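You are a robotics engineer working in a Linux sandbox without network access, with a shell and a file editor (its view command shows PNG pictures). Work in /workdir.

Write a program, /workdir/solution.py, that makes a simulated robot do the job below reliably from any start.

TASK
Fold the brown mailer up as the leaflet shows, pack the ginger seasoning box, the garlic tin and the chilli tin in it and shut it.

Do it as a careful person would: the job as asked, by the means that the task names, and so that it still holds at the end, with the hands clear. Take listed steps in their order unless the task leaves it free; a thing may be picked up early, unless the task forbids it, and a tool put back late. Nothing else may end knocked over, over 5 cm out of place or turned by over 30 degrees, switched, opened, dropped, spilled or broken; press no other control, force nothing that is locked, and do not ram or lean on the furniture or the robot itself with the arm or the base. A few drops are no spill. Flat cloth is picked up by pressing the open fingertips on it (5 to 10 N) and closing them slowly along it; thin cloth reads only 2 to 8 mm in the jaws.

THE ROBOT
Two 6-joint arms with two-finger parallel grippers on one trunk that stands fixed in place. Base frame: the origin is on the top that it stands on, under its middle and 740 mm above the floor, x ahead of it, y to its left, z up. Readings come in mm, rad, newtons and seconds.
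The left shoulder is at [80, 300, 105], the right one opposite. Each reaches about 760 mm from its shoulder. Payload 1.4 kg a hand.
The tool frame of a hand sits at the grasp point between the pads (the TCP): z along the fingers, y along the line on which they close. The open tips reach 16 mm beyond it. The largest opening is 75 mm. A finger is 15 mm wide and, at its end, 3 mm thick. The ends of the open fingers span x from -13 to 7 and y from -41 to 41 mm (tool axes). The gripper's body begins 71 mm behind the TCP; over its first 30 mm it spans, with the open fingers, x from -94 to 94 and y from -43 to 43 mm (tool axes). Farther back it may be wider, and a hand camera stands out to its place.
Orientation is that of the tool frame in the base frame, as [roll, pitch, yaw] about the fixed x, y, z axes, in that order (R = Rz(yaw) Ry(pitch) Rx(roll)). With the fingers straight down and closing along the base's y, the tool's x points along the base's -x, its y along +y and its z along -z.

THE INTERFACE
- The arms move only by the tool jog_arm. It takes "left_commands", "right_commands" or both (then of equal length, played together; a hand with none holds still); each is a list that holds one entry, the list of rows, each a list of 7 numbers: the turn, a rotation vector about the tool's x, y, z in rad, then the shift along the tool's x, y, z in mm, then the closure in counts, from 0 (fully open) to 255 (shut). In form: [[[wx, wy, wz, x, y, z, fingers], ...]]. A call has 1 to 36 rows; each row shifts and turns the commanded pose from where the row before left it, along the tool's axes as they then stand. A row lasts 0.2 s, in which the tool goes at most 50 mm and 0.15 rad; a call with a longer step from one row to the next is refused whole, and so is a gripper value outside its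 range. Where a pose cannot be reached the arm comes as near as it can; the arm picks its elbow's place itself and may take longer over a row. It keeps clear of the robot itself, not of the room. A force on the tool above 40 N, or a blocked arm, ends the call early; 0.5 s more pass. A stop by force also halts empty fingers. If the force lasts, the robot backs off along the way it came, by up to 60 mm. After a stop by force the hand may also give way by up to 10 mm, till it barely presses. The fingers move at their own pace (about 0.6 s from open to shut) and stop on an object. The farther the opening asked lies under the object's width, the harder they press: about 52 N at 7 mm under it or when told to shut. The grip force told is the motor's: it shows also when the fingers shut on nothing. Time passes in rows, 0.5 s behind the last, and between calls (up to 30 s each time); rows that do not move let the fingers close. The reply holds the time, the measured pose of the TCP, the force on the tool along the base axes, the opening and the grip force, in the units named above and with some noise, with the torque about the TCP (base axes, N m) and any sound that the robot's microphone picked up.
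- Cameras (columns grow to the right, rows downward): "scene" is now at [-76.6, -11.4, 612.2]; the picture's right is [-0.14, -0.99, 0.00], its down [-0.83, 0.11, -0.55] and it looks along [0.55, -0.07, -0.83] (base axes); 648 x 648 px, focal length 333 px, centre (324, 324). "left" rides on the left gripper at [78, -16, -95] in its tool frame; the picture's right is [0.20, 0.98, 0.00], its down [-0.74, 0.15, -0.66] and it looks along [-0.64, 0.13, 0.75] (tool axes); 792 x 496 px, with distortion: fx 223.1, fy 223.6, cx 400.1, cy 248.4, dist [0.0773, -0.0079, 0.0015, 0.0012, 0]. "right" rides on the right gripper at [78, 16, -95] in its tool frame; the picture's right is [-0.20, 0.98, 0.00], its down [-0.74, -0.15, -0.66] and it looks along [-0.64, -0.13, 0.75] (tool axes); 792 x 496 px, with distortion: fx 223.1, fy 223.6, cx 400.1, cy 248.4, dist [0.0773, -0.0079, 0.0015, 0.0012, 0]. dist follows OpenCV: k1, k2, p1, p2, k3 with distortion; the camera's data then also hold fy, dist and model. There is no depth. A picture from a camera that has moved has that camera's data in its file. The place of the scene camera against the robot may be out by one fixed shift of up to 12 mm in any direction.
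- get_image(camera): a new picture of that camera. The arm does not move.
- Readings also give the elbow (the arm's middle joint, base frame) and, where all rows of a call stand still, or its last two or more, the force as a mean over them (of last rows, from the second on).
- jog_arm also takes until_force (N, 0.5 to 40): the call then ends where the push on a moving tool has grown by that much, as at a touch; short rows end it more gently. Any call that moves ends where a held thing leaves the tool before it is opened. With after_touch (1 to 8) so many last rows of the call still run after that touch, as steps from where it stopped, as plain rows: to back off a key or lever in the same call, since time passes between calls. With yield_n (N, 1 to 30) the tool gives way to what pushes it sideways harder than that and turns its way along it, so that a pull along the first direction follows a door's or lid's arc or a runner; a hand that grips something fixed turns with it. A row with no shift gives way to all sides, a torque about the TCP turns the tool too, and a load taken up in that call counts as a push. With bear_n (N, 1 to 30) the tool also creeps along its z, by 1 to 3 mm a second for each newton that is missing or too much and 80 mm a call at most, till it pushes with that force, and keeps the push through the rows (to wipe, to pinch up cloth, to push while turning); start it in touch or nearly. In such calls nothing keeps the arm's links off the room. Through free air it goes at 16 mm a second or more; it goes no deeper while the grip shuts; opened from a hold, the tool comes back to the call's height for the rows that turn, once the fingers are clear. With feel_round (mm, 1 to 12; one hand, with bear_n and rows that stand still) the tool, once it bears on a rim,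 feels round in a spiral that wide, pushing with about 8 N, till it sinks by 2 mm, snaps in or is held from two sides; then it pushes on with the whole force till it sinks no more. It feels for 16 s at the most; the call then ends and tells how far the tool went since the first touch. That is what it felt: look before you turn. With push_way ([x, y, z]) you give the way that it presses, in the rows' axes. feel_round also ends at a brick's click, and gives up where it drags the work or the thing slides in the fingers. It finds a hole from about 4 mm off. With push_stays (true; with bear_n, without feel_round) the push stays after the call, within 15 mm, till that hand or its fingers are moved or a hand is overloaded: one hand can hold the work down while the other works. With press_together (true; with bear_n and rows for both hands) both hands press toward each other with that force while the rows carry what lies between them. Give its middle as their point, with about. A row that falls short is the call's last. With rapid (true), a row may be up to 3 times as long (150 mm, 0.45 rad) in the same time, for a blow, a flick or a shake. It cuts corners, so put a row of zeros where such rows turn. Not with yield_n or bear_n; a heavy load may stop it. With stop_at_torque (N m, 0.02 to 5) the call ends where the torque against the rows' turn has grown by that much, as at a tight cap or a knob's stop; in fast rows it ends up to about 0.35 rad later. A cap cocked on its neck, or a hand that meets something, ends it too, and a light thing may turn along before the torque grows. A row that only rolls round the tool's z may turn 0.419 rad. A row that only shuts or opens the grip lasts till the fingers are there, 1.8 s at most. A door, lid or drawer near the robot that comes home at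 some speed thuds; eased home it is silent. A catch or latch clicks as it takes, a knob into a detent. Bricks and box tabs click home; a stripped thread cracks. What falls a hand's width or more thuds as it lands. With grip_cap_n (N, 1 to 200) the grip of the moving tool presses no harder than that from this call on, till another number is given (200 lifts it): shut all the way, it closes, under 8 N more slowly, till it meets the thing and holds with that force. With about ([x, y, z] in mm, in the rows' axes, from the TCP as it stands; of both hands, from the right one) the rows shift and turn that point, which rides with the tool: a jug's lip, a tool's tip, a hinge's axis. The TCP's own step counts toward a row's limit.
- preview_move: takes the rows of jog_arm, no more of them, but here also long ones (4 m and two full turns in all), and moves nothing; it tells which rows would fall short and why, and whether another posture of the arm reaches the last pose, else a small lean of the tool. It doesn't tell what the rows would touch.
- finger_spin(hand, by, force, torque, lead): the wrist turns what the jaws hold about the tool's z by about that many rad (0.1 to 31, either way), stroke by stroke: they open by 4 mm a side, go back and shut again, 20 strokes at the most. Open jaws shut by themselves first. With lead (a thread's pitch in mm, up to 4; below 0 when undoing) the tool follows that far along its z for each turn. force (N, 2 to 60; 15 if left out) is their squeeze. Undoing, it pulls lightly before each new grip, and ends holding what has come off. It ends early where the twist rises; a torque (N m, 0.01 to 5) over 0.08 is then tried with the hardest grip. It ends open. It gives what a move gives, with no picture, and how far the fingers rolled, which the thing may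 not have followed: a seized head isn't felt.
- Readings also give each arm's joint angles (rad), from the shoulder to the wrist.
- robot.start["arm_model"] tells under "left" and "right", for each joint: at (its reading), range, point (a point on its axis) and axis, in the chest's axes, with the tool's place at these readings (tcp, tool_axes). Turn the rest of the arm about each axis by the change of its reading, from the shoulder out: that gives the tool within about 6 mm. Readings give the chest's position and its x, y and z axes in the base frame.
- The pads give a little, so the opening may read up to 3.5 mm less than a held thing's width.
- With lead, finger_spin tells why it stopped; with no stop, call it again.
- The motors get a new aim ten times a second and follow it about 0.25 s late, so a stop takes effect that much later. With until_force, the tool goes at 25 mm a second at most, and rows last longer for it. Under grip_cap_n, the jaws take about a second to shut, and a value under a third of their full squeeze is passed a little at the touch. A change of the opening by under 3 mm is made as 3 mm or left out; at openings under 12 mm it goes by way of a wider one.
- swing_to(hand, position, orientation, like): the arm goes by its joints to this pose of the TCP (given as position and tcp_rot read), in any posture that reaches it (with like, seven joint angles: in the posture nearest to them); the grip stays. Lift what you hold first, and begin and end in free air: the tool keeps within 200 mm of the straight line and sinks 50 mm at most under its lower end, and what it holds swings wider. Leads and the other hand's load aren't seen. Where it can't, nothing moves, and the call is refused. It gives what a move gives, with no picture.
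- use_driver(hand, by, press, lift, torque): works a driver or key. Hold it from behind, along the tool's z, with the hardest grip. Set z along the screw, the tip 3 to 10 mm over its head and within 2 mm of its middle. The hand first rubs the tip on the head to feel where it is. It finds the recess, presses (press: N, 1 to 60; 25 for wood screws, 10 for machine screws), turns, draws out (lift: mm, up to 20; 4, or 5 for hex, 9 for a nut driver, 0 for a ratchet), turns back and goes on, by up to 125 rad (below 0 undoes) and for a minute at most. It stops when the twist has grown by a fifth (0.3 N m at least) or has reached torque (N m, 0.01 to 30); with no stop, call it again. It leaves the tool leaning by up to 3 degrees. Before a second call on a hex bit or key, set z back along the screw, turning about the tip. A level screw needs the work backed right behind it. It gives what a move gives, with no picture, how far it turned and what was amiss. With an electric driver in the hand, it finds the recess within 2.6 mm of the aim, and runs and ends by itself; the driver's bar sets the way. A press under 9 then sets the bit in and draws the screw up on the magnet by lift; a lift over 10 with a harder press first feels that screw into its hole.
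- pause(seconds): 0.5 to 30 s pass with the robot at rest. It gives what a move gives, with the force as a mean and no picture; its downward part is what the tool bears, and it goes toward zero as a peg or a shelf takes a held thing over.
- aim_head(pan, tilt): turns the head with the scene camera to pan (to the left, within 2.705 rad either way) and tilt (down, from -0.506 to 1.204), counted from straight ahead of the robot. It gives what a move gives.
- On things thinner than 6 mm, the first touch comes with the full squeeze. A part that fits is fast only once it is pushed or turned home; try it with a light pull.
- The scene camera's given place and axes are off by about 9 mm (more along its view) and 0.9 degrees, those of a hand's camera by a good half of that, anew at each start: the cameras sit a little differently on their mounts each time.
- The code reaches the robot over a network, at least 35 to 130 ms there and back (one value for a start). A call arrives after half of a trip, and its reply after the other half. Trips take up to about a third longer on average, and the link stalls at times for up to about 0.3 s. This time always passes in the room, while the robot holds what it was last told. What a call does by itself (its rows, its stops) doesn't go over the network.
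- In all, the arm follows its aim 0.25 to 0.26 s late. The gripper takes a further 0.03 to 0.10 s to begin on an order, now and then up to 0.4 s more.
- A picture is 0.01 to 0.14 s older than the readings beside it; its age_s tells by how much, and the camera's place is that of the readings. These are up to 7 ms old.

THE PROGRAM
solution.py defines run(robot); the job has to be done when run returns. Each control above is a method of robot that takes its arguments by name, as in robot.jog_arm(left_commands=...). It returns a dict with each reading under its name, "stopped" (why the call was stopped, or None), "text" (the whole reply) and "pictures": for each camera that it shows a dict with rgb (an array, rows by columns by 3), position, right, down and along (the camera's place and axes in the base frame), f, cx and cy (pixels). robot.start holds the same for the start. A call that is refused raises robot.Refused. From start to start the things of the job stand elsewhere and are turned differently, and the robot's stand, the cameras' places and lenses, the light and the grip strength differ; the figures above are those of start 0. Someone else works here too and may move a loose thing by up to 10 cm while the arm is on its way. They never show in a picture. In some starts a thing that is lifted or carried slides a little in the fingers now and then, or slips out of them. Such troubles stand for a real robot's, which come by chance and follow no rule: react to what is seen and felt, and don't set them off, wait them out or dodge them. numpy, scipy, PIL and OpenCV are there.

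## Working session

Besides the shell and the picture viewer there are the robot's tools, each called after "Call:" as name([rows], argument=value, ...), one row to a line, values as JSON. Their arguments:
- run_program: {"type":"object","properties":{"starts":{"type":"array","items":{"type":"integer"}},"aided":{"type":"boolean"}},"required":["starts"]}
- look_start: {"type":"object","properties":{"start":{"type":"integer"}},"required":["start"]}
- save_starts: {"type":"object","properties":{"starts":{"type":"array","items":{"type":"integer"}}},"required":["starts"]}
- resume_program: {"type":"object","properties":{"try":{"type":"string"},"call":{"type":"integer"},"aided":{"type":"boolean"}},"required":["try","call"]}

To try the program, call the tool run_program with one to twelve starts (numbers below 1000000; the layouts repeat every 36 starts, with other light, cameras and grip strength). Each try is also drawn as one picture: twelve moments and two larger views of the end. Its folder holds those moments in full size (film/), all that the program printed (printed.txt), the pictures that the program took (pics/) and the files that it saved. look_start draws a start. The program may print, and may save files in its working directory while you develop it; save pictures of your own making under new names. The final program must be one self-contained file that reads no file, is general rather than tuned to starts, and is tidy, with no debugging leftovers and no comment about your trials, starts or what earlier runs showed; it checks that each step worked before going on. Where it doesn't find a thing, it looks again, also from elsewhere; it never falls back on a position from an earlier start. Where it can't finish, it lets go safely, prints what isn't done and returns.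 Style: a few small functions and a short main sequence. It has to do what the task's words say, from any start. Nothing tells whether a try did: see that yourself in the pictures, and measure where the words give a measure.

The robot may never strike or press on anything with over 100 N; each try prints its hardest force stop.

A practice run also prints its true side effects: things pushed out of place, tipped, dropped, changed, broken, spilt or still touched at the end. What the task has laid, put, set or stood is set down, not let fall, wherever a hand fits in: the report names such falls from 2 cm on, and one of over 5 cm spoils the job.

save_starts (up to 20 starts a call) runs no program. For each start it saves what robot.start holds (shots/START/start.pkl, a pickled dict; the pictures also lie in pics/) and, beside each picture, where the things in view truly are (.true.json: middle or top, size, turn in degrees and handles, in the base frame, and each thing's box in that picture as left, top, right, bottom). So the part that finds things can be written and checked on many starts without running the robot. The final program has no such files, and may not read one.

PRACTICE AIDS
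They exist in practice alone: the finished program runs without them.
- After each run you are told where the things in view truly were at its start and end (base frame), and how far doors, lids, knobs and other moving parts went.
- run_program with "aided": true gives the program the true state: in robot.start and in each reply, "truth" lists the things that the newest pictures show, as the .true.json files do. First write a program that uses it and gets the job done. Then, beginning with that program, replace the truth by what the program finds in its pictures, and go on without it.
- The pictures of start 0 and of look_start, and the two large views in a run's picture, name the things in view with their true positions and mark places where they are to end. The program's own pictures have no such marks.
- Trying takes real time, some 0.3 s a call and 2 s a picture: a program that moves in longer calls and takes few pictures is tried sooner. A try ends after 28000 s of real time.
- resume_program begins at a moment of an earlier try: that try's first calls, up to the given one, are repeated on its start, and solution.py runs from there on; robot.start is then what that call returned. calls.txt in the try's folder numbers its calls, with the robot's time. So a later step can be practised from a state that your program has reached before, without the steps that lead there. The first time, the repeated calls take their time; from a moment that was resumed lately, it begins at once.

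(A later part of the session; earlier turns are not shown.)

```bash
cd /workdir && cat src/c_box.py src/d_view.py
```

```text
# ---------------------------------------------------------------- the mailer
# Flat coordinates in mm: u toward the front wall, v along it, origin in the middle of the base.

CARD = 3.0
BOARD_TOP = 8.0
BOARD_CORNERS = np.array([(along, across, 0) for along in (-140, 140) for across in (-65, 65)], float)
# Size, colour, the place along the box where it goes, and the lean and camera side of the hand there.
Goods = namedtuple('Goods', 'width length hues saturation place lean side')
GOODS = {'ginger': Goods(48, 85, (75, 170), 0.2, 0, 22, 0),
         'garlic': Goods(50, 50, (41, 68), 0.45, 52, 15, -90),
         'chilli': Goods(50, 50, (-15, 18), 0.45, -52, 15, -90)}


def mirrored(half):
    return half + [(u, -v) for u, v in half[::-1]]


def make_panels():
    """Each panel as (parent, point on its crease, way from the crease to its free edge, outline)."""
    panels = {
        'base': (None, (0, 0), (1, 0), mirrored([(56.5, 98.3), (-56.5, 98.3)])),
        'front': ('base', (56.5, 0), (1, 0),
                  mirrored([(110, 3), (113, 8), (120, 10), (120, 96.3), (56.5, 96.3)])),
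        'back': ('base', (-56.5, 0), (-1, 0), mirrored([(-56.5, 96.3), (-119.5, 96.3)])),
        'lid': ('back', (-119.5, 0), (-1, 0), mirrored([(-119.5, 87.4), (-230, 87.4)])),
        'tuck': ('lid', (-230, 0), (-1, 0), mirrored([(-230, 82.7), (-264, 82.7), (-280, 78), (-287, 63)])),
    }
    ear = [(59.6, 95), (118, 95), (116.3, 123), (102, 148.2), (62.5, 148.2), (59.6, 146)]
    wing = [(-122.7, 87.4), (-128.5, 106), (-136, 116), (-152.4, 130.8), (-170, 141.7), (-204.6, 141.7),
            (-224, 87.4)]
    edge = [(51, 230.4), (41.7, 230.4), (39.7, 233.1), (19.9, 233.1), (17.9, 230.4)]
    for s, name in ((1, '+'), (-1, '-')):
        parts = {
            'front ear': ('front', 95, ear),
            'back ear': ('back', 95, [(-u, v) for u, v in ear]),
            'outer': ('base', 98.3, [(58.1, 98.3), (58.1, 161.3), (-58.1, 161.3), (-58.1, 98.3)]),
            'top': ('outer' + name, 161.3, [(54.2, 161.3), (54.2, 168.2), (-54.2, 168.2), (-54.2, 161.3)]),
            'inner': ('top' + name, 168.2,
                      [(54.2, 168.2)] + edge + [(-u, v) for u, v in edge[::-1]] + [(-54.2, 168.2)]),
            'wing': ('lid', 87.4, wing)}
        for part, (parent, crease, outline) in parts.items():
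            panels[part + name] = (parent, (0, s * crease), (0, s), [(u, s * v) for u, v in outline])
    return {name: (parent, vec(*point, CARD / 2), vec(*way, 0), np.array(outline, float))
            for name, (parent, point, way, outline) in panels.items()}


PANELS = make_panels()
NAMES = list(PANELS)
SLOTS = [np.array([(u - 11.8, v - 2.6), (u + 11.8, v - 2.6), (u + 11.8, v + 2.6), (u - 11.8, v + 2.6)])
         for u in (-29.9, 29.9) for v in (-92.4, 92.4)]


def panel_map():
    """The index of the panel at each mm of the flat blank, from (-300, -250) on; -1 where there is none."""
    labels = np.full((450, 500), -1, np.int32)
    for label, outline in [*enumerate(p[3] for p in PANELS.values()), *((-1, slot) for slot in SLOTS)]:
        cv2.fillPoly(labels, [np.int32((outline[:, ::-1] + (250, 300)) * 16)], label, shift=4)
    return labels


def edge_points():
    """Points along all edges: place, tangent, outward normal, panel, and whether the edge is a crease."""
    rows = []
    for index, outline, hole in [*((i, p[3], 1) for i, p in enumerate(PANELS.values())),
                                 *((0, slot, -1) for slot in SLOTS)]:
        _, point, way, _ = PANELS[NAMES[index]]
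        ahead = np.roll(outline, -1, 0)
        sense = hole * np.sign(np.sum(outline[:, 0] * ahead[:, 1] - outline[:, 1] * ahead[:, 0]))
        for a, b in zip(outline, ahead):
            length = np.linalg.norm(b - a)
            t = (b - a) / max(length, 1e-6)
            n = sense * vec(t[1], -t[0])
            count = int(length / (5 if hole > 0 else 3))
            for s in (np.arange(count) + 0.5) / max(count, 1):
                p = a + (b - a) * s
                crease = index > 0 and abs((p - point[:2]) @ way[:2]) < 0.1
                child = hole > 0 and any(parent == NAMES[index] and abs((p - q[:2]) @ w[:2]) < 2
                                         for parent, q, w, _ in PANELS.values())
                if not child:
                    rows.append([*p, CARD / 2, *t, 0, *n, 0, index, crease])
    rows = np.array(rows)
    return rows[:, :3], rows[:, 3:6], rows[:, 6:9], rows[:, 9].astype(int), rows[:, 10] > 0


LABELS = panel_map()
EDGE_PLACE, EDGE_TANGENT, EDGE_NORMAL, EDGE_PANEL, EDGE_CREASE = edge_points()


class Box:
    """The mailer's state: x, y, heading of its front and the angle of each crease (mm, degrees)."""

    def __init__(self, x, y, front):
        self.state = np.r_[x, y, front, np.zeros(len(NAMES) - 1)]

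    def __getitem__(self, name):
        return self.state[2 + NAMES.index(name)]

    def __setitem__(self, name, angle):
        self.state[2 + NAMES.index(name)] = angle

    @property
    def middle(self):
        return vec(*self.state[:2], 0)

    def bent(self, angles):
        """A copy with some creases at other angles."""
        other = Box(0, 0, 0)
        other.state = self.state.copy()
        for name, angle in angles.items():
            other[name] = angle
        return other

    def at(self, u, v, z, panel='base'):
        """Where a point of the flat blank now is; z is 0 on a panel's outer face."""
        R, t = (part[NAMES.index(panel)] for part in panel_poses(self.state))
        return t + R @ vec(u, v, z)

    def way(self, u, v, z, panel='base'):
        return unit(self.at(u, v, z, panel) - self.at(0, 0, 0, panel))

    def cloud(self):
        """Points all over the card."""
        cells = np.argwhere(LABELS[::16, ::16] >= 0) * 16
        flat = np.vstack([EDGE_PLACE[::2], np.column_stack([cells - (300, 250), np.zeros(len(cells))])])
        Rs, ts = (part[np.r_[EDGE_PANEL[::2], LABELS[tuple(cells.T)]]] for part in panel_poses(self.state))
        return np.einsum('nij,nj->ni', Rs, flat) + ts


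def panel_poses(state):
    """Rotation and shift of each panel from flat coordinates into the base frame."""
    Rs, ts = [turn(Z, state[2])], [vec(*state[:2], 0)]
    for (parent, point, way, _), angle in zip(list(PANELS.values())[1:], state[3:]):
        i, R = NAMES.index(parent), turn(vec(way[1], -way[0], 0), angle)
        Rs.append(Rs[i] @ R)
        ts.append(ts[i] + Rs[i] @ (point - R @ point))
    return np.array(Rs), np.array(ts)


def card_along(poses, origin, points, skip):
    """For rays from origin through points, the share of the way at which they first meet card."""
    Rs, ts = poses
    o = np.einsum('pji,pj->pi', Rs, origin - ts)
    d = np.einsum('pji,nj->npi', Rs, points - origin)
    s = (CARD / 2 - o[:, 2]) / np.where(abs(d[..., 2]) < 1e-9, 1e-9, d[..., 2])
    cell = np.clip(o[:, :2] + d[..., :2] * s[..., None] + (300.5, 250.5), 0, (449, 499)).astype(int)
    index = np.arange(len(Rs))
    hit = (LABELS[cell[..., 0], cell[..., 1]] == index) & (s > 0) & (index != skip[:, None])
    return np.where(hit, s, np.inf).min(1)


# ---------------------------------------------------------------- seeing

FINGER = np.array([(8, -1, 18), (8, 5, 18), (-15, -1, 10), (9, 1, -70), (9, 28, -70), (9, 27, -50),
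                   (-70, 1, -55), (-70, 27, -55)], float)
BODY = np.array([(x, y, z) for x in (-90, 8) for y in (-50, 50) for z in (-110, -60)], float)
MAST = np.array([(-z / 4, 0, z, 55 if z < 40 else 30) for z in range(0, 400, 25)], float)


class View:
    """A picture with its camera's pose, and a mask of what the robot itself hides in it."""

    def __init__(self, picture, place, axes, arms=()):
        self.rgb, self.place, self.axes = picture['rgb'], place, axes
        self.f = vec(picture['f'], picture.get('fy', picture['f']))
        self.centre = vec(picture['cx'], picture['cy'])
        self.lens = picture.get('dist', np.zeros(5))
        smooth = cv2.GaussianBlur(self.rgb.astype(np.float32), (0, 0), 0.7)
        self.light = np.log(smooth.sum(2) + 30)
        brown = smooth[..., 0] - smooth[..., 2]
        self.brown = brown / max(np.percentile(brown, 95), 25)
        self.hidden = np.zeros(self.rgb.shape[:2], np.uint8)
        self.hide(np.vstack([MAST] + [arm.balls(arm.q, arm.gap) * (1, 1, 1, 1.1) for arm in arms]), arms)

    def project(self, points, place=None, axes=None):
        local = (points - (self.place if place is None else place)) @ (self.axes if axes is None else axes).T
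        x, y = (local[..., i] / np.maximum(local[..., 2], 1e-3) for i in (0, 1))
        k1, k2, p1, p2, _ = self.lens
        r2 = np.minimum(x * x + y * y, 5.0)
        k = 1 + k1 * r2 + k2 * r2 * r2
        return np.stack([x * k + 2 * p1 * x * y + p2 * (r2 + 2 * x * x),
                         y * k + p1 * (r2 + 2 * y * y) + 2 * p2 * x * y], -1).clip(-9, 9) * self.f + self.centre

    def hide(self, balls, arms):
        shapes = [vec(*middle) + radius * unit(np.array([(x, y, z) for x in (-1, 0, 1) for y in (-1, 0, 1)
                                                   for z in (-1, 0, 1)], float))
                  for *middle, radius in balls if np.linalg.norm(self.place - middle) > 150]
        for arm in arms:
            p, R = arm.pose()
            shapes += [p + part @ R.T for part in
                       (BODY, *((FINGER + Y * arm.gap / 2) * (1, s, 1) for s in (1, -1)))]
        for corners in shapes:
            if ((corners - self.place) @ self.axes[2]).min() > 5:
                cv2.fillConvexPoly(self.hidden, cv2.convexHull(np.int32(self.project(corners))), 1)
        self.hidden = cv2.dilate(self.hidden, np.ones((7, 7)))

    def shows(self, points, pixels):
        inside = ((pixels > 3) & (pixels < vec(*self.hidden.shape[::-1]) - 4)).all(-1)
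        return (inside & ((points - self.place) @ self.axes[2] > 20)
                & (self.sample(self.hidden, pixels, 0) == 0))

    @staticmethod
    def sample(image, pixels, order=1):
        return map_coordinates(image, [pixels[..., 1], pixels[..., 0]], order=order, mode='nearest')


def outline(view, state, chosen=slice(None)):
    """The box's visible edges in a view: panel, flat place, pixel, outward normal, and card behind or not."""
    poses = Rs, ts = panel_poses(state)
    panel, crease = EDGE_PANEL[chosen], EDGE_CREASE[chosen]
    R = Rs[panel]
    place, tangent, normal = (np.einsum('nij,nj->ni', R, a[chosen])
                              for a in (EDGE_PLACE, EDGE_TANGENT, EDGE_NORMAL))
    place += ts[panel]
    sight = unit(view.place - place)
    facing, side = (sight * R[:, :, 2]).sum(1), (sight * normal).sum(1)
    flat = EDGE_PLACE[chosen] - Z * (CARD / 2 * np.sign(facing * side))[:, None]
    edge = np.einsum('nij,nj->ni', R, flat) + ts[panel]
    across = unit(np.cross(tangent, sight))
    across *= np.sign((across * normal).sum(1, keepdims=True) + 1e-9)
    pixel = view.project(edge)
    along = unit(view.project(edge + 0.5 * tangent) - pixel)[:, ::-1] * (1, -1)
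    along *= np.sign(((view.project(edge + 0.5 * across) - pixel) * along).sum(1, keepdims=True) + 1e-9)
    distance = np.linalg.norm(view.place - place, axis=1)
    beyond = card_along(poses, view.place, edge + 2.5 * across, panel)
    seen = (view.shows(edge, pixel) & ((card_along(poses, view.place, edge - across, panel) - 1) * distance > -4)
            & (abs(beyond - 1) * distance > 6) & (abs((tangent * sight).sum(1)) < 0.95)
            & (~crease | (state[2 + panel] > 30)))
    return panel[seen], flat[seen], pixel[seen], along[seen], np.isfinite(beyond)[seen]


def edge_strength(view, pixel, normal, on_card, reach):
    """How much the picture looks like an edge of the card at each step along the normals."""
    steps = np.arange(-reach - 1, reach + 1.01, 0.5)
    at = pixel[:, None] + steps[:, None] * normal[:, None]
    brown, light = view.sample(view.brown, at), view.sample(view.light, at)
    strength = np.where(on_card[:, None], 2 * abs(light[:, :-4] - light[:, 4:]), brown[:, :-4] - brown[:, 4:])
    return steps[2:-2], strength * (view.sample(view.hidden, at[:, 2:-2], 0) == 0)


def match_edges(view, state, reach):
    """Visible edge points with the pixel at which the picture shows them, and how many were looked for."""
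    panel, flat, pixel, normal, on_card = outline(view, state)
    steps, strength = edge_strength(view, pixel, normal, on_card, reach)
    best = np.clip((strength * np.exp(-0.8 * (steps / reach) ** 2)).argmax(1), 1, len(steps) - 2)
    a, b, c = (strength[np.arange(len(best)), best + k] for k in (-1, 0, 1))
    offset = steps[best] + 0.5 * np.clip(0.5 * (a - c) / (a - 2 * b + c - 1e-6), -1, 1)
    found = b > 0.12
    return panel[found], flat[found], (pixel + offset[:, None] * normal)[found], normal[found], len(found)


def fit(views, state, spread, camera_spreads, reaches):
    """Fits the box's state and each camera's pose to the edges in the views.

    The spreads tell how far each may be off. Gives the state and the share of edge points that match."""
    free = np.flatnonzero(spread)
    poses = [(view.place, view.axes) for view in views]
    scale = np.r_[spread[free], np.repeat(camera_spreads, 3)]
    x, start = np.zeros(len(scale)), state.copy()

    def unpack(x):
        now = start.copy()
        now[free] += x[:len(free)]
        return now, [(place + d[:3], axes @ rot(np.radians(d[3:])))
                     for (place, axes), d in zip(poses, x[len(free):].reshape(-1, 6))]

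    def residuals(x):
        now, cameras = unpack(x)
        Rs, ts = panel_poses(now)
        return np.concatenate([x / scale] + [
            0.5 * ((view.project(np.einsum('nij,nj->ni', Rs[panel], flat) + ts[panel], *camera) - pixel)
                   * normal).sum(1)
            for view, camera, (panel, flat, pixel, normal, _) in zip(views, cameras, matches)])

    for reach in reaches:
        matches = [match_edges(view, state, reach) for view in views]
        x = solve(residuals, x, (reach / 4, max(reach / 12, 0.3)), slice(len(x), None))
        state, cameras = unpack(x)
        for view, camera in zip(views, cameras):
            view.place, view.axes = camera
    good = np.sum(abs(residuals(x)[len(x):]) < 0.6)
    return state, good / max(sum(m[4] for m in matches), 1), good


def search_place(view, state, shift, swivel):
    """Slides and turns the box's silhouette to where it best parts brown from what is not brown."""
    panel, flat, _, normal, on_card = outline(view, state)
    (Rs, ts), middle, across = panel_poses(state), vec(*state[:2], 0), (1.5 + shift / 50) * normal[~on_card]
    points = (np.einsum('nij,nj->ni', Rs[panel], flat) + ts[panel] - middle)[~on_card]
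    steps = np.linspace(-shift, shift, 2 * int(1.5 * shift ** 0.5) + 1)
    offsets, found = np.array([(x, y, 0) for x in steps for y in steps]), []
    for angle in np.linspace(-swivel, swivel, 11):
        at = view.project(points @ turn(Z, angle).T + middle + offsets[:, None])
        step = (view.sample(view.brown, at - across) - view.sample(view.brown, at + across)).clip(-0.3, 0.5)
        score = (step * (view.sample(view.hidden, at, 0) == 0)).sum(1)
        found.append((score.max(), *offsets[score.argmax(), :2], angle))
    return state + np.r_[max(found)[1:], np.zeros(16)]


def edge_score(views, state):
    """How well the box's edges, in a state, lie on edges in the views."""
    strengths = [edge_strength(view, *outline(view, state)[2:], 1)[1].max(1) for view in views]
    return (np.concatenate(strengths).clip(0, 0.35) - 0.17).sum()


def measure(views, box, doubts, shift=25):
    """The box's state in the views (the scene first), and the share of its edges that are found.

    The doubts give the range of angles in which a crease is sought afresh; all others are taken as near."""
    spread = np.r_[15, 15, 5, np.full(16, 2.5)]
    spread[[2 + NAMES.index(name) for name in doubts]] = 10
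    cameras = [(0.3, 0.05)] + [(1, 0.25)] * (len(views) - 1)
    box = box.bent({})
    for reaches in ((6, 4), (3, 2.5)):
        if reaches[0] > 3:
            box.state = search_place(views[0], box.state, shift, 5 + shift / 4)
        for name, (low, high) in doubts.items():
            angles, expected = np.arange(low, high + 1, 3), box[name]
            box[name] = max(angles, key=lambda a: edge_score(views, box.bent({name: a}).state) - abs(a - expected) / 300)
        box.state, share, _ = fit(views, box.state, spread, cameras, reaches)
    return box.state, share


def table_map(view, height, step=5.0, area=((-200, 620), (-700, 760))):
    """The picture laid on a level plane: the points, their colours and whether each is in sight."""
    x, y = np.meshgrid(*(np.arange(*span, step) for span in area), indexing='ij')
    points = np.dstack([x, y, 0 * x + height])
    pixels = view.project(points)
    colours = cv2.remap(view.rgb, *np.float32(pixels).transpose(2, 0, 1), cv2.INTER_LINEAR)
    return points, np.float32(colours), view.shows(points, pixels)


def warmth(colours):
    return (colours[..., 0] - colours[..., 2]) / (colours.sum(-1) + 20)


def best_placing(evidence, points, shape, headings):
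    """Lays a shape (a square mask about its origin) over a map: best score, place and heading."""
    found, middle = [], (len(shape) - 1) / 2
    for degrees in headings:
        turned = cv2.warpAffine(shape, cv2.getRotationMatrix2D((middle, middle), degrees, 1), shape.shape)
        ring = cv2.dilate(turned, np.ones((9, 9))) - turned
        kernel = turned / turned.sum() - ring / ring.sum()
        score = cv2.filter2D(evidence, -1, kernel, borderType=cv2.BORDER_CONSTANT)
        found.append((score.max(), *points.reshape(-1, 3)[score.argmax(), :2], degrees))
    return max(found)


def find_blank(view):
    """The flat blank in a picture of the scene camera, or None."""
    points, colours, seen = table_map(view, CARD)
    warm = warmth(colours)
    warm -= np.median(warm[seen & (abs(points[..., 0] - 150) < 150)].clip(max=np.percentile(warm[seen], 40)))
    shape = np.float32(np.pad(LABELS >= 0, ((25, 176), (75, 76)))[::5, ::5])
    evidence = np.float32((np.clip(warm / 0.15, 0, 1) - 0.5) * seen)
    _, *placing = best_placing(evidence, points, shape, range(-180, 180, 4))
    box = Box(*placing)
    box.state, share, _ = fit([view], box.state, np.r_[60, 60, 20, np.zeros(16)], (9, 0.9), (10, 6, 4, 3))
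    return box if share > 0.6 else None


def find_table_edge(view):
    """The x of the table's front edge, where its grey gives way to the warmer floor."""
    points, colours, seen = table_map(view, 0, 2.0)
    warm = np.where(seen & (abs(points[..., 1] + 30) < 420), warmth(colours), np.nan)
    rows = np.flatnonzero(abs(points[:, 0, 0] - 400) < 130)
    steps = [np.nanmedian(warm[i + 1:i + 6].mean(0) - warm[i - 5:i].mean(0)) for i in rows]
    return points[rows[np.nanargmax(steps)], 0, 0]


def tinted(colours, hues, least):
    hue, saturation, value = cv2.split(cv2.cvtColor(colours / 255, cv2.COLOR_RGB2HSV))
    return ((hue - hues[0]) % 360 < hues[1] - hues[0]) & (saturation > least) & (value > 0.15)


def find_goods(view, name, floor=BOARD_TOP):
    """Where one of the goods stands on a floor of some height, and the heading of its length; or None."""
    goods, step = GOODS[name], 2.0
    points, colours, seen = table_map(view, floor + 12, step, ((-80, 470), (-400, 760)))
    mask = cv2.morphologyEx(np.uint8(tinted(colours, goods.hues, goods.saturation) & seen), cv2.MORPH_CLOSE, np.ones((7, 7)))
    found = []
    for contour in cv2.findContours(mask, cv2.RETR_EXTERNAL, cv2.CHAIN_APPROX_NONE)[0]:
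        hull = cv2.convexHull(contour)[:, 0]
        if len(hull) > 3 and cv2.dilate(np.uint8(~seen), np.ones((3, 3)))[hull[:, 1], hull[:, 0]].mean() < 0.1:
            flat = np.float32(points[hull[:, 1], hull[:, 0], :2])
            middle, sides, angle = cv2.minAreaRect(flat)
            misfit = abs(vec(*sorted(sides)) - 3 - (goods.width, goods.length)).max()
            found.append((misfit, *middle, angle + 90 * (sides[1] > sides[0])))
    if found and min(found)[0] < 14:
        _, x, y, angle = min(found)
        return vec(x, y, floor), angle
    return None


def find_board(view, near):
    """The middle of the white board near a point, and the heading of its length; or None."""
    points, colours, seen = table_map(view, BOARD_TOP, 4.0, near[:2, None] + (-300, 300))
    on_it = np.any([tinted(colours, goods.hues, goods.saturation) for goods in GOODS.values()], 0)
    pale = np.log(colours.min(-1) + 10)
    level = np.percentile(pale[seen & (np.linalg.norm(points - near, axis=-1) < 120)], 90) if seen.any() else 0
    evidence = np.float32(np.where(on_it, 0, np.clip(3 * (pale - level) + 1, -1, 1)) * seen)
    shape = np.float32(np.pad(np.ones((69, 33)), ((10, 10), (28, 28))))
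    score, x, y, angle = best_placing(evidence, points, shape, range(0, 180, 2))
    return (vec(x, y, BOARD_TOP), angle) if score > 0.4 and np.hypot(*(near[:2] - (x, y))) < 170 else None
```

```bash
cd /workdir && cat src/e_rig.py src/g_main.py src/z_dev.py
```

```text
# ---------------------------------------------------------------- moving

TIP = 16.0
OPEN, SHUT = 75.0, 0.0
DETOURS = np.array([(0, 0, 0), (0, 0, 50), (0, 50, 0), (0, 50, 50), (60, 0, 20), (-40, 40, 0), (0, 0, 100), (0, 100, 0),
                    (0, 90, 90), (50, 50, 50), (-40, 90, 40), (100, 0, 60), (30, -60, 50)], float)


def lean(toward, degrees, camera):
    """Tool axes: fingers down with the camera on the given side, then leant to point toward a way."""
    return turn(unit(np.cross(toward, Z)), degrees) @ frame(-Z, camera)


def tip_at(point, R, opening, finger=0):
    """The goal that puts one fingertip (+1, -1: on that side of the tool's y; 0: their middle) at a point."""
    return point - R @ vec(0, finger * opening / 2, TIP), R, opening


class Rig:
    """The robot, moved in true poses."""

    def __init__(self, robot):
        self.robot = robot
        self.arms = {hand: Arm(hand, robot.start) for hand in HANDS}
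        self.box = None
        self.sightings = []
        self.scene_error = np.zeros(3), np.eye(3)
        self.clicks = 0

    def take(self, reply):
        for arm in self.arms.values():
            arm.read(reply)
        self.clicks += reply['text'].count('click')
        return reply

    def recover(self, reply):
        """After a stop the robot aims near where it is; a swing on the spot makes that aim known."""
        for hand, arm in self.arms.items():
            arm.told, arm.slack = arm.reading, True
            try:
                self.robot.swing_to(hand=hand, position=reply[hand + '_position'],
                                    orientation=reply[hand + '_tcp_rot'], like=reply[hand + '_joint angles'])
            except self.robot.Refused:
                pass

    def play(self, plans, hold=0, **options):
        """Runs each hand's list of (joint angles, opening). Gives why it ended early, or None."""
        done, count = 0, max(map(len, plans.values())) + hold
        while done < count:
            batch = range(done, min(done + 36, count))
            slack = {hand: [(arm.aim, arm.opening)] for hand, arm in self.arms.items() if arm.slack}
            rows = {hand + '_commands': [[self.arms[hand].row(*plan[min(i, len(plan) - 1)]) for i in batch]]
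                    for hand, plan in {**slack, **plans}.items()}
            reply = self.take(self.robot.jog_arm(**rows, **options))
            stopped, done = reply['stopped'], batch.stop
            for arm in self.arms.values():
                arm.slack = False
            if stopped:
                self.recover(reply)
            if stopped and 'left the tool' in stopped:
                row = re.search(r'row (\d+)', stopped)
                done = min(batch.start + int(row[1]) if row else done, count - 1)
            elif stopped or 'out of reach' in reply['text']:
                for hand in plans:
                    self.arms[hand].forget_aim()
                return stopped or 'out of reach'
        return None

    def move(self, paths, pace=30, **options):
        """Takes each hand through its goals (place, axes, opening) in straight lines, pace mm to a row."""
        plans = {hand: [] for hand in paths}
        last = {hand: self.arms[hand].goal for hand in paths}
        for goals in zip(*paths.values()):
            steps = {hand: (p - last[hand][0], log(last[hand][1].T @ R), opening - last[hand][2])
                     for hand, (p, R, opening) in zip(paths, goals)}
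            count = 1 + int(max(max(np.linalg.norm(shift), 330 * np.linalg.norm(spin), abs(change) / 2)
                                for shift, spin, change in steps.values()) / pace)
            for hand, (shift, spin, change) in steps.items():
                p, R, opening = last[hand]
                for s in np.arange(1, count + 1) / count:
                    q, room = self.arms[hand].joints(p + shift * s, R @ rot(spin * s))
                    if room < 0:
                        raise Failed(f'the {hand} arm cannot reach {np.round(p + shift * s)}')
                    plans[hand].append((q, opening + change * s))
            last = dict(zip(paths, goals))
        return self.play(plans, **options)

    def leave(self, hand, goals, pace=30, **options):
        """Takes a hand away from the work, and goes on more slowly after a stop."""
        for slower in (1, 2, 3):
            if not self.move({hand: goals}, pace / slower, **options):
                return
        raise Failed(f'the {hand} hand is caught')

    def route(self, hand, goal, floor, detour):
        """A plan by the joints that is shifted by a detour on its way, and how near it comes to the box."""
        arm, (p, R, opening) = self.arms[hand], goal
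        p0, R0, _ = last = arm.goal
        corners, room = zip(*(arm.joints(*pose) for pose in ((p0 + detour, R0), (p + detour, R), (p, R))))
        if room[-1] < 0:
            raise Failed(f'the {hand} arm cannot reach {np.round(p)}')
        corners = [arm.aim, *corners]
        fine = [arm.pose(a + (b - a) * s) for a, b in zip(corners, corners[1:])
                for s in np.linspace(0, 1, 2 + int(60 * abs(b - a).max()))]
        for place, _ in fine:
            place[2] = max(place[2], min(floor, p[2], p0[2]))
        plan = []
        for (place, axes), (ahead, then) in zip(fine, fine[1:]):
            if np.linalg.norm(ahead - last[0]) > 36 or np.linalg.norm(log(then.T @ last[1])) > 0.115:
                plan.append((arm.joints(place, axes)[0], opening))
                last = place, axes
        plan.append((corners[-1], opening))
        card = cKDTree(self.box.cloud() if self.box else [-1000 * Z])
        gaps = [min(20, (card.query(balls[:, :3])[0] - balls[:, 3]).min())
                for balls in (arm.balls(*step) for step in [(arm.aim, arm.opening), *plan])]
        return plan, min(gaps) - min(gaps[0], gaps[-1]) - 100 * (detour.any() and min(room) < 0.02)

    def swing(self, goals, floor=60):
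        """Takes each hand to its goal round the box, with the tool no lower than floor on the way."""
        plans = {}
        for hand, goal in goals.items():
            routes = []
            for detour in DETOURS * (1, SIDE[hand], 1):
                plan, gap = self.route(hand, goal, floor, detour)
                if gap > max((best for _, best in routes), default=-np.inf):
                    free = self.allows(hand, [q for q, _ in plan[::-1 - len(plan) // 30][::-1]])
                    routes.append((plan, gap - 200 * (not free)))
                if routes[-1][1] > -2:
                    break
            plans[hand] = max(routes, key=lambda route: route[1])[0]
            self.arms[hand].trim /= 2
        return self.play(plans, hold=1)

    def reach(self, hand, goals, tolerance, pace=30):
        """Moves a hand through free air, and pushes its joints the last bit to their aim."""
        arm = self.arms[hand]
        self.move({hand: goals}, pace, hold=2)
        for _ in range(3):
            (p, R), (aim, axes, _) = arm.pose(), arm.goal
            if np.linalg.norm(p - aim + TIP * (R - axes)[:, 2]) < tolerance:
                break
            arm.trim = np.clip(arm.trim + 0.8 * (arm.aim - arm.q), -0.03, 0.03)
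            self.play({hand: [(arm.aim, arm.opening)]}, hold=1)

    def allows(self, hand, joints):
        """Whether the robot lets the arm take these joint angles one after another."""
        arm = self.arms[hand]
        lead_in = np.linspace(arm.aim, joints[0], 2 + int(abs(joints[0] - arm.aim).max() / 1.3))[1:-1]
        poses = [arm.told] + [fk(hand, q)[:2] for q in (*lead_in, *joints)]
        rows = [[*map(float, log(R0.T @ R)), *map(float, R0.T @ (p - p0)), 128]
                for (p0, R0), (p, R) in zip(poses, poses[1:])]
        short = re.search(r'short: row [\d, ]*?(\d+) \(', self.robot.preview_move(**{hand + '_commands': [rows]})['text'])
        return not short or int(short[1]) <= len(lead_in)

    def can(self, hand, goals, margin=0.04):
        """Whether the arm can take these poses without coming to a joint's end or meeting the robot."""
        joints, room = zip(*(self.arms[hand].joints(p, R) for p, R, _ in goals))
        return min(room) > margin and self.allows(hand, joints)

    def choose(self, hand, paths):
        """The first of some paths that the arm can follow."""
        for goals in paths:
            if self.can(hand, goals):
                return goals
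        raise Failed(f'the {hand} arm finds no way to reach the place')

    def view(self, camera):
        picture = self.robot.get_image(camera=camera)['pictures'][camera]
        if camera in HANDS:
            return View(picture, *self.arms[camera].camera(), self.arms.values())
        shift, twist = self.scene_error
        axes = np.array([picture[k] for k in ('right', 'down', 'along')])
        return View(picture, picture['position'] + shift, twist @ axes, self.arms.values())

    def aim_head(self, point):
        self.take(self.robot.aim_head(pan=float(np.arctan2(point[1], point[0] + 100)), tilt=float(
            np.clip(np.arctan2(610, np.hypot(point[0] + 80, point[1])), 0, 1.2))))

    def park(self, *hands):
        self.swing({hand: (vec(300, 300 * SIDE[hand], 300), lean(X, 45, -X), OPEN) for hand in hands}, 150)


# ---------------------------------------------------------------- calibrating

def survey_poses(rig, hand, box, count):
    """Poses with widely differing wrist angles from which the hand camera sees the blank."""
    arm, random, found, chosen = rig.arms[hand], np.random.default_rng(0), [], []
    middle = box.middle + Y * SIDE[arm.hand] * np.clip(-SIDE[arm.hand] * box.middle[1] - 100, 0, 150)
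    for _ in range(4000):
        p = middle + random.uniform((-90, -160, 80), (120, 160, 190))
        R = lean(heading(random.uniform(0, 360)), random.uniform(0, 48), heading(random.uniform(0, 360)))
        q, room = arm.joints(p, R)
        place, axes = arm.camera(q)
        wrist = p + R @ WRIST
        if (room > 0.2 and q[1] > -0.2 and axes[2, 2] < -0.5 and wrist[1] * SIDE[arm.hand] > -60
                and min(np.hypot(*point[:2]) for point in (p, place, wrist)) > 160
                and np.hypot(*(wrist - base_of(arm.hand))[:2]) > 170
                and np.linalg.norm(place - axes[2] * place[2] / axes[2, 2] - middle) < 110):
            found.append((q, (p, R, OPEN)))
    while found and len(chosen) < count:
        found.sort(key=lambda a: min((np.linalg.norm(a[0] - b[0]) for b in chosen), default=0))
        q, goal = found.pop()
        if rig.can(hand, [goal]):
            chosen.append((q, goal))
    return [goal for _, goal in sorted(chosen, key=lambda a: a[0][5])]


def adjust(rig, box):
    """Fits both arms' errors and the blank's place to where the hand cameras found themselves."""
    places = 1 + max(sighting[0] for sighting in rig.sightings)

    def residuals(x):
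        for arm, error in zip(rig.arms.values(), x[:30].reshape(2, 15)):
            arm.set_error(error)
        parts = [x[:30] / np.tile(ARM_ERROR, 2)]
        for index, hand, q, state, place, axes in rig.sightings:
            shift = x[30 + 3 * index:][:3]
            middle, R = vec(*state[:2], 0), turn(Z, shift[2])
            p, A = rig.arms[hand].camera(q)
            parts += [(middle + R @ (place - middle) + vec(*shift[:2], 0) - p) / 0.9,
                      np.degrees(log(A.T @ axes @ R.T)) / 0.3]
        return np.concatenate(parts + [x[30:] / 50])

    x = solve(residuals, np.zeros(30 + 3 * places), (100, 10, 4, 2, 2), slice(30, None))
    box.state[:3] = rig.sightings[-1][3][:3] + x[-3:]
    return np.median(abs(residuals(x)[30:]))


def calibrate(rig, box, hands, count=7):
    """Looks at the flat blank from several poses of each hand, to learn the arms' errors and its place."""
    index = 1 + max((sighting[0] for sighting in rig.sightings), default=-1)
    for hand in hands:
        before = len(rig.sightings)
        for goal in survey_poses(rig, hand, box, count):
            rig.swing({hand: goal}, 80)
            view = rig.view(hand)
            _, share, matched = fit([view], box.state, np.zeros(19), (20, 5), (30, 25, 15, 15, 8, 4, 2.5))
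            if share > 0.6 and matched > 80:
                rig.sightings.append((index, hand, rig.arms[hand].q, box.state.copy(), view.place, view.axes))
        rig.park(hand)
        if len(rig.sightings) < before + count // 2:
            raise Failed(f'the {hand} camera does not see the blank well enough')
    if adjust(rig, box) > 2:
        raise Failed('the pictures of the blank do not agree')
    rig.scene_error = np.zeros(3), np.eye(3)
    view = rig.view('scene')
    place, axes = view.place, view.axes
    if fit([view], box.state, np.zeros(19), (9, 0.9), (20, 10, 6, 4, 3))[1] < 0.6:
        raise Failed('the blank is not where the hands saw it')
    rig.scene_error = view.place - place, view.axes @ axes.T


def look(rig, box, doubts, *hands):
    """Measures the mailer anew. The doubts give, for creases that were worked, the least, likely and most angle."""
    box.state = box.bent({name: likely for name, (_, likely, _) in doubts.items()}).state
    ranges, found = {name: (low, high) for name, (low, _, high) in doubts.items()}, []
    for shift in (25, 120):
        found.append(measure([rig.view(camera) for camera in ('scene', *hands)], box, ranges, shift))
        if found[-1][1] > 0.75:
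            break
    state, share = max(found, key=lambda f: f[1])
    if share < 0.5:
        raise Failed('the mailer does not look as it should')
    box.state = state



# ---------------------------------------------------------------- the job

def work(rig, box, hand, skill, crease, likely, least, *others):
    """Lets a hand work on a crease until a look shows it folded far enough."""
    for _ in range(3):
        start = box[crease]
        skill(rig, box, hand)
        stand_by(rig, box, hand)
        look(rig, box, {crease: (min(start, 0) - 10, likely, likely + 25), **dict(others)}, hand)
        if box[crease] >= least:
            return
    raise Failed(f'the {crease} will not fold')


def get_ready(rig):
    """Finds the blank and learns the robot's errors on it."""
    rig.park(*HANDS)
    for aim in ((300, 0), (250, 200), (250, -200), (200, 0)):
        rig.aim_head(aim)
        box = rig.box = find_blank(rig.view('scene'))
        if box:
            rig.aim_head((300, 0))
            try:
                calibrate(rig, box, HANDS if box.state[1] < -40 else ['left'])
                return box
            except Failed as why:
                print('Looking again:', why)
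                rig.sightings = []
    raise Failed('the blank is not found')


def right_end(board):
    return (board[0] + BOARD_CORNERS @ turn(Z, board[1]).T)[:, 1].min()


def shift_board(rig, site, place):
    for _ in range(4):
        drag_board(rig, site.board, place)
        site.board = seek_board(rig, tips(rig.arms['left']) * (1, 1, 0), site.board[0])
        if np.linalg.norm(site.board[0] - place) < 16:
            return
    raise Failed('the board will not slide')


def make_room(rig, box, site):
    """Settles on a place for folding, with the lid over the table's edge, and draws the board out of the way."""
    edge = find_table_edge(rig.view('scene'))
    site.board = site.home = seek_board(rig, seek(rig, 'garlic')[0])
    if right_end(site.board) < 180:
        shift_board(rig, site, vec(min(315, edge - 52), site.board[0][1] + 188 - right_end(site.board), BOARD_TOP))
    y = np.clip(right_end(site.board) - 260, -80, -15)
    site.overhang, site.place = vec(max(edge - 100, 242), y, 180), vec(min(278, edge - 68), y, 180)
    rig.park('left')


def lay_out(rig, box, site):
    """Raises the front wall, and takes the blank by it to the place for folding."""
    hand = 'left' if box.state[1] > -40 else 'right'
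    for _ in range(9):
        if box['front'] > 43:
            break
        lever(rig, hand, box, 'front', sorted((-45, 45), key=lambda v: box.at(56, v, 0)[0]), (45, 35))
        look(rig, box, {'front': (0, box['front'] + 18, 80)}, hand)
    else:
        raise Failed('the front wall will not rise')
    for _ in range(6):
        off = box.state[:3] - site.overhang
        if np.hypot(*off[:2]) < 14 and abs((off[2] + 180) % 360 - 180) < 4:
            break
        carry(rig, hand, box, site.overhang + (-5, 0, 0))
        look(rig, box, {'front': (30, box['front'], 80)}, hand)
    else:
        raise Failed('the blank does not get to the place for folding')
    box.state[2] %= 360
    rig.park(*HANDS)
    calibrate(rig, box, HANDS, 5)


def raise_walls(rig, box, site):
    """Raises the back wall and folds the four ears in."""
    for hand in HANDS:
        inner = 'inner' + SIGN[hand]
        work(rig, box, hand, lambda *_: lever(rig, hand, box, inner, (0, -15), (45, 35, 25)), inner, 20, 10)
    ears = [('back ear' + sign, (-45, -28, 5)) for sign in '+-']
    work(rig, box, 'left', lambda *_: fold_back(rig, box), 'back', 92, 78, ('lid', (-20, -6, 10)), *ears)
    for hand in ('right', 'left'):
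        grip_front(rig, OTHER[hand], box, 78, site.place)
        look(rig, box, {})
        work(rig, box, hand, fold_front_ear, 'front ear' + SIGN[hand], 89, 65)
        work(rig, box, hand, fold_back_ear, 'back ear' + SIGN[hand], 84, 62, ('back', (60, 77, 100)))
        if hand == 'right':
            let_front_go(rig, 'left', box, 64)


def let_front_go(rig, hand, box, likely):
    release_front(rig, hand, box)
    stand_by(rig, box, hand)
    look(rig, box, {'front': (likely - 20, likely, likely + 15)})


def roll_sides(rig, box, site):
    """Rolls both side walls over the ears, till their tabs click. The right hand holds the front wall already."""
    for hand in HANDS:
        if hand == 'right':
            grip_front(rig, 'left', box, 89, (site.place[0], 0, 180))
        if box['back'] < 85:
            work(rig, box, hand, raise_back, 'back', 91, 84)
        tilt_front(rig, OTHER[hand], box, 89)
        look(rig, box, {})
        clicked, sign = roll_side(rig, box, hand), SIGN[hand]
        stand_by(rig, box, hand)
        box.state = box.bent({'top' + sign: 88, 'inner' + sign: 92, 'front ear' + sign: 90, 'back ear' + sign: 90}).state
        look(rig, box, {'outer' + sign: (0, 90, 100)}, hand)
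        if not clicked or box['outer' + sign] < 80:
            raise Failed(f'the {hand} side wall does not stay')
        let_front_go(rig, OTHER[hand], box, 88)


def pack(rig, box, site):
    for name in GOODS:
        last = site.board[0]
        for _ in range(4):
            found = seek(rig, name, last)
            last = found[0]
            if pick(rig, name, found, site.board) and put(rig, box, name):
                break
            rig.move({'left': [(*backed(rig.arms['left'].goal, 40, Z)[:2], OPEN)]}, grip_cap_n=200)
        else:
            raise Failed(f'the {name} cannot be packed')
        stand_by(rig, box, 'left')
        look(rig, box, {})


def fold_flaps(rig, box, site):
    """Folds the lid's tuck flap and wings."""
    for hand in HANDS:
        grip_front(rig, OTHER[hand], box, 89, (site.place[0], -10 * SIDE[hand], 180))
        look(rig, box, {})
        if hand == 'left':
            work(rig, box, hand, fold_tuck, 'tuck', 71, 55)
        work(rig, box, hand, fold_wing, 'wing' + SIGN[hand], 96, 84)
        let_front_go(rig, OTHER[hand], box, 89)


def shut(rig, box, site):
    """Shuts the lid with the wings and the tuck flap inside."""
    holder = hold_rim(rig, 'right', box)
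    look(rig, box, {})
    work(rig, box, 'left', press_lid, 'lid', 48, 30)
    work(rig, box, 'left', tuck_in, 'lid', 88, 82, ('tuck', (55, 90, 100)))
    let_go(rig, 'right', holder)
    stand_by(rig, box, 'right')


def tidy(rig, box, site):
    """Draws the board back to where it lay."""
    if site.board is not site.home:
        in_the_way = box.cloud()[:, 1].max() - right_end(site.home)
        if in_the_way > 0:
            push_right(rig, box, in_the_way)
        site.board = seek_board(rig, site.board[0])
        shift_board(rig, site, site.home[0] + 18 * unit(site.board[0] - site.home[0]))
        stand_by(rig, box, 'left')


def run(robot):
    rig, site = Rig(robot), SimpleNamespace()
    try:
        box = get_ready(rig)
        for step in (make_room, lay_out, raise_walls, roll_sides, pack, fold_flaps, shut, tidy):
            step(rig, box, site)
        print('The mailer is folded, packed and shut.')
    except (Failed, robot.Refused) as why:
        print('Not done:', why)

def I(v): return '('+','.join(str(int(round(x))) for x in v)+')'
```

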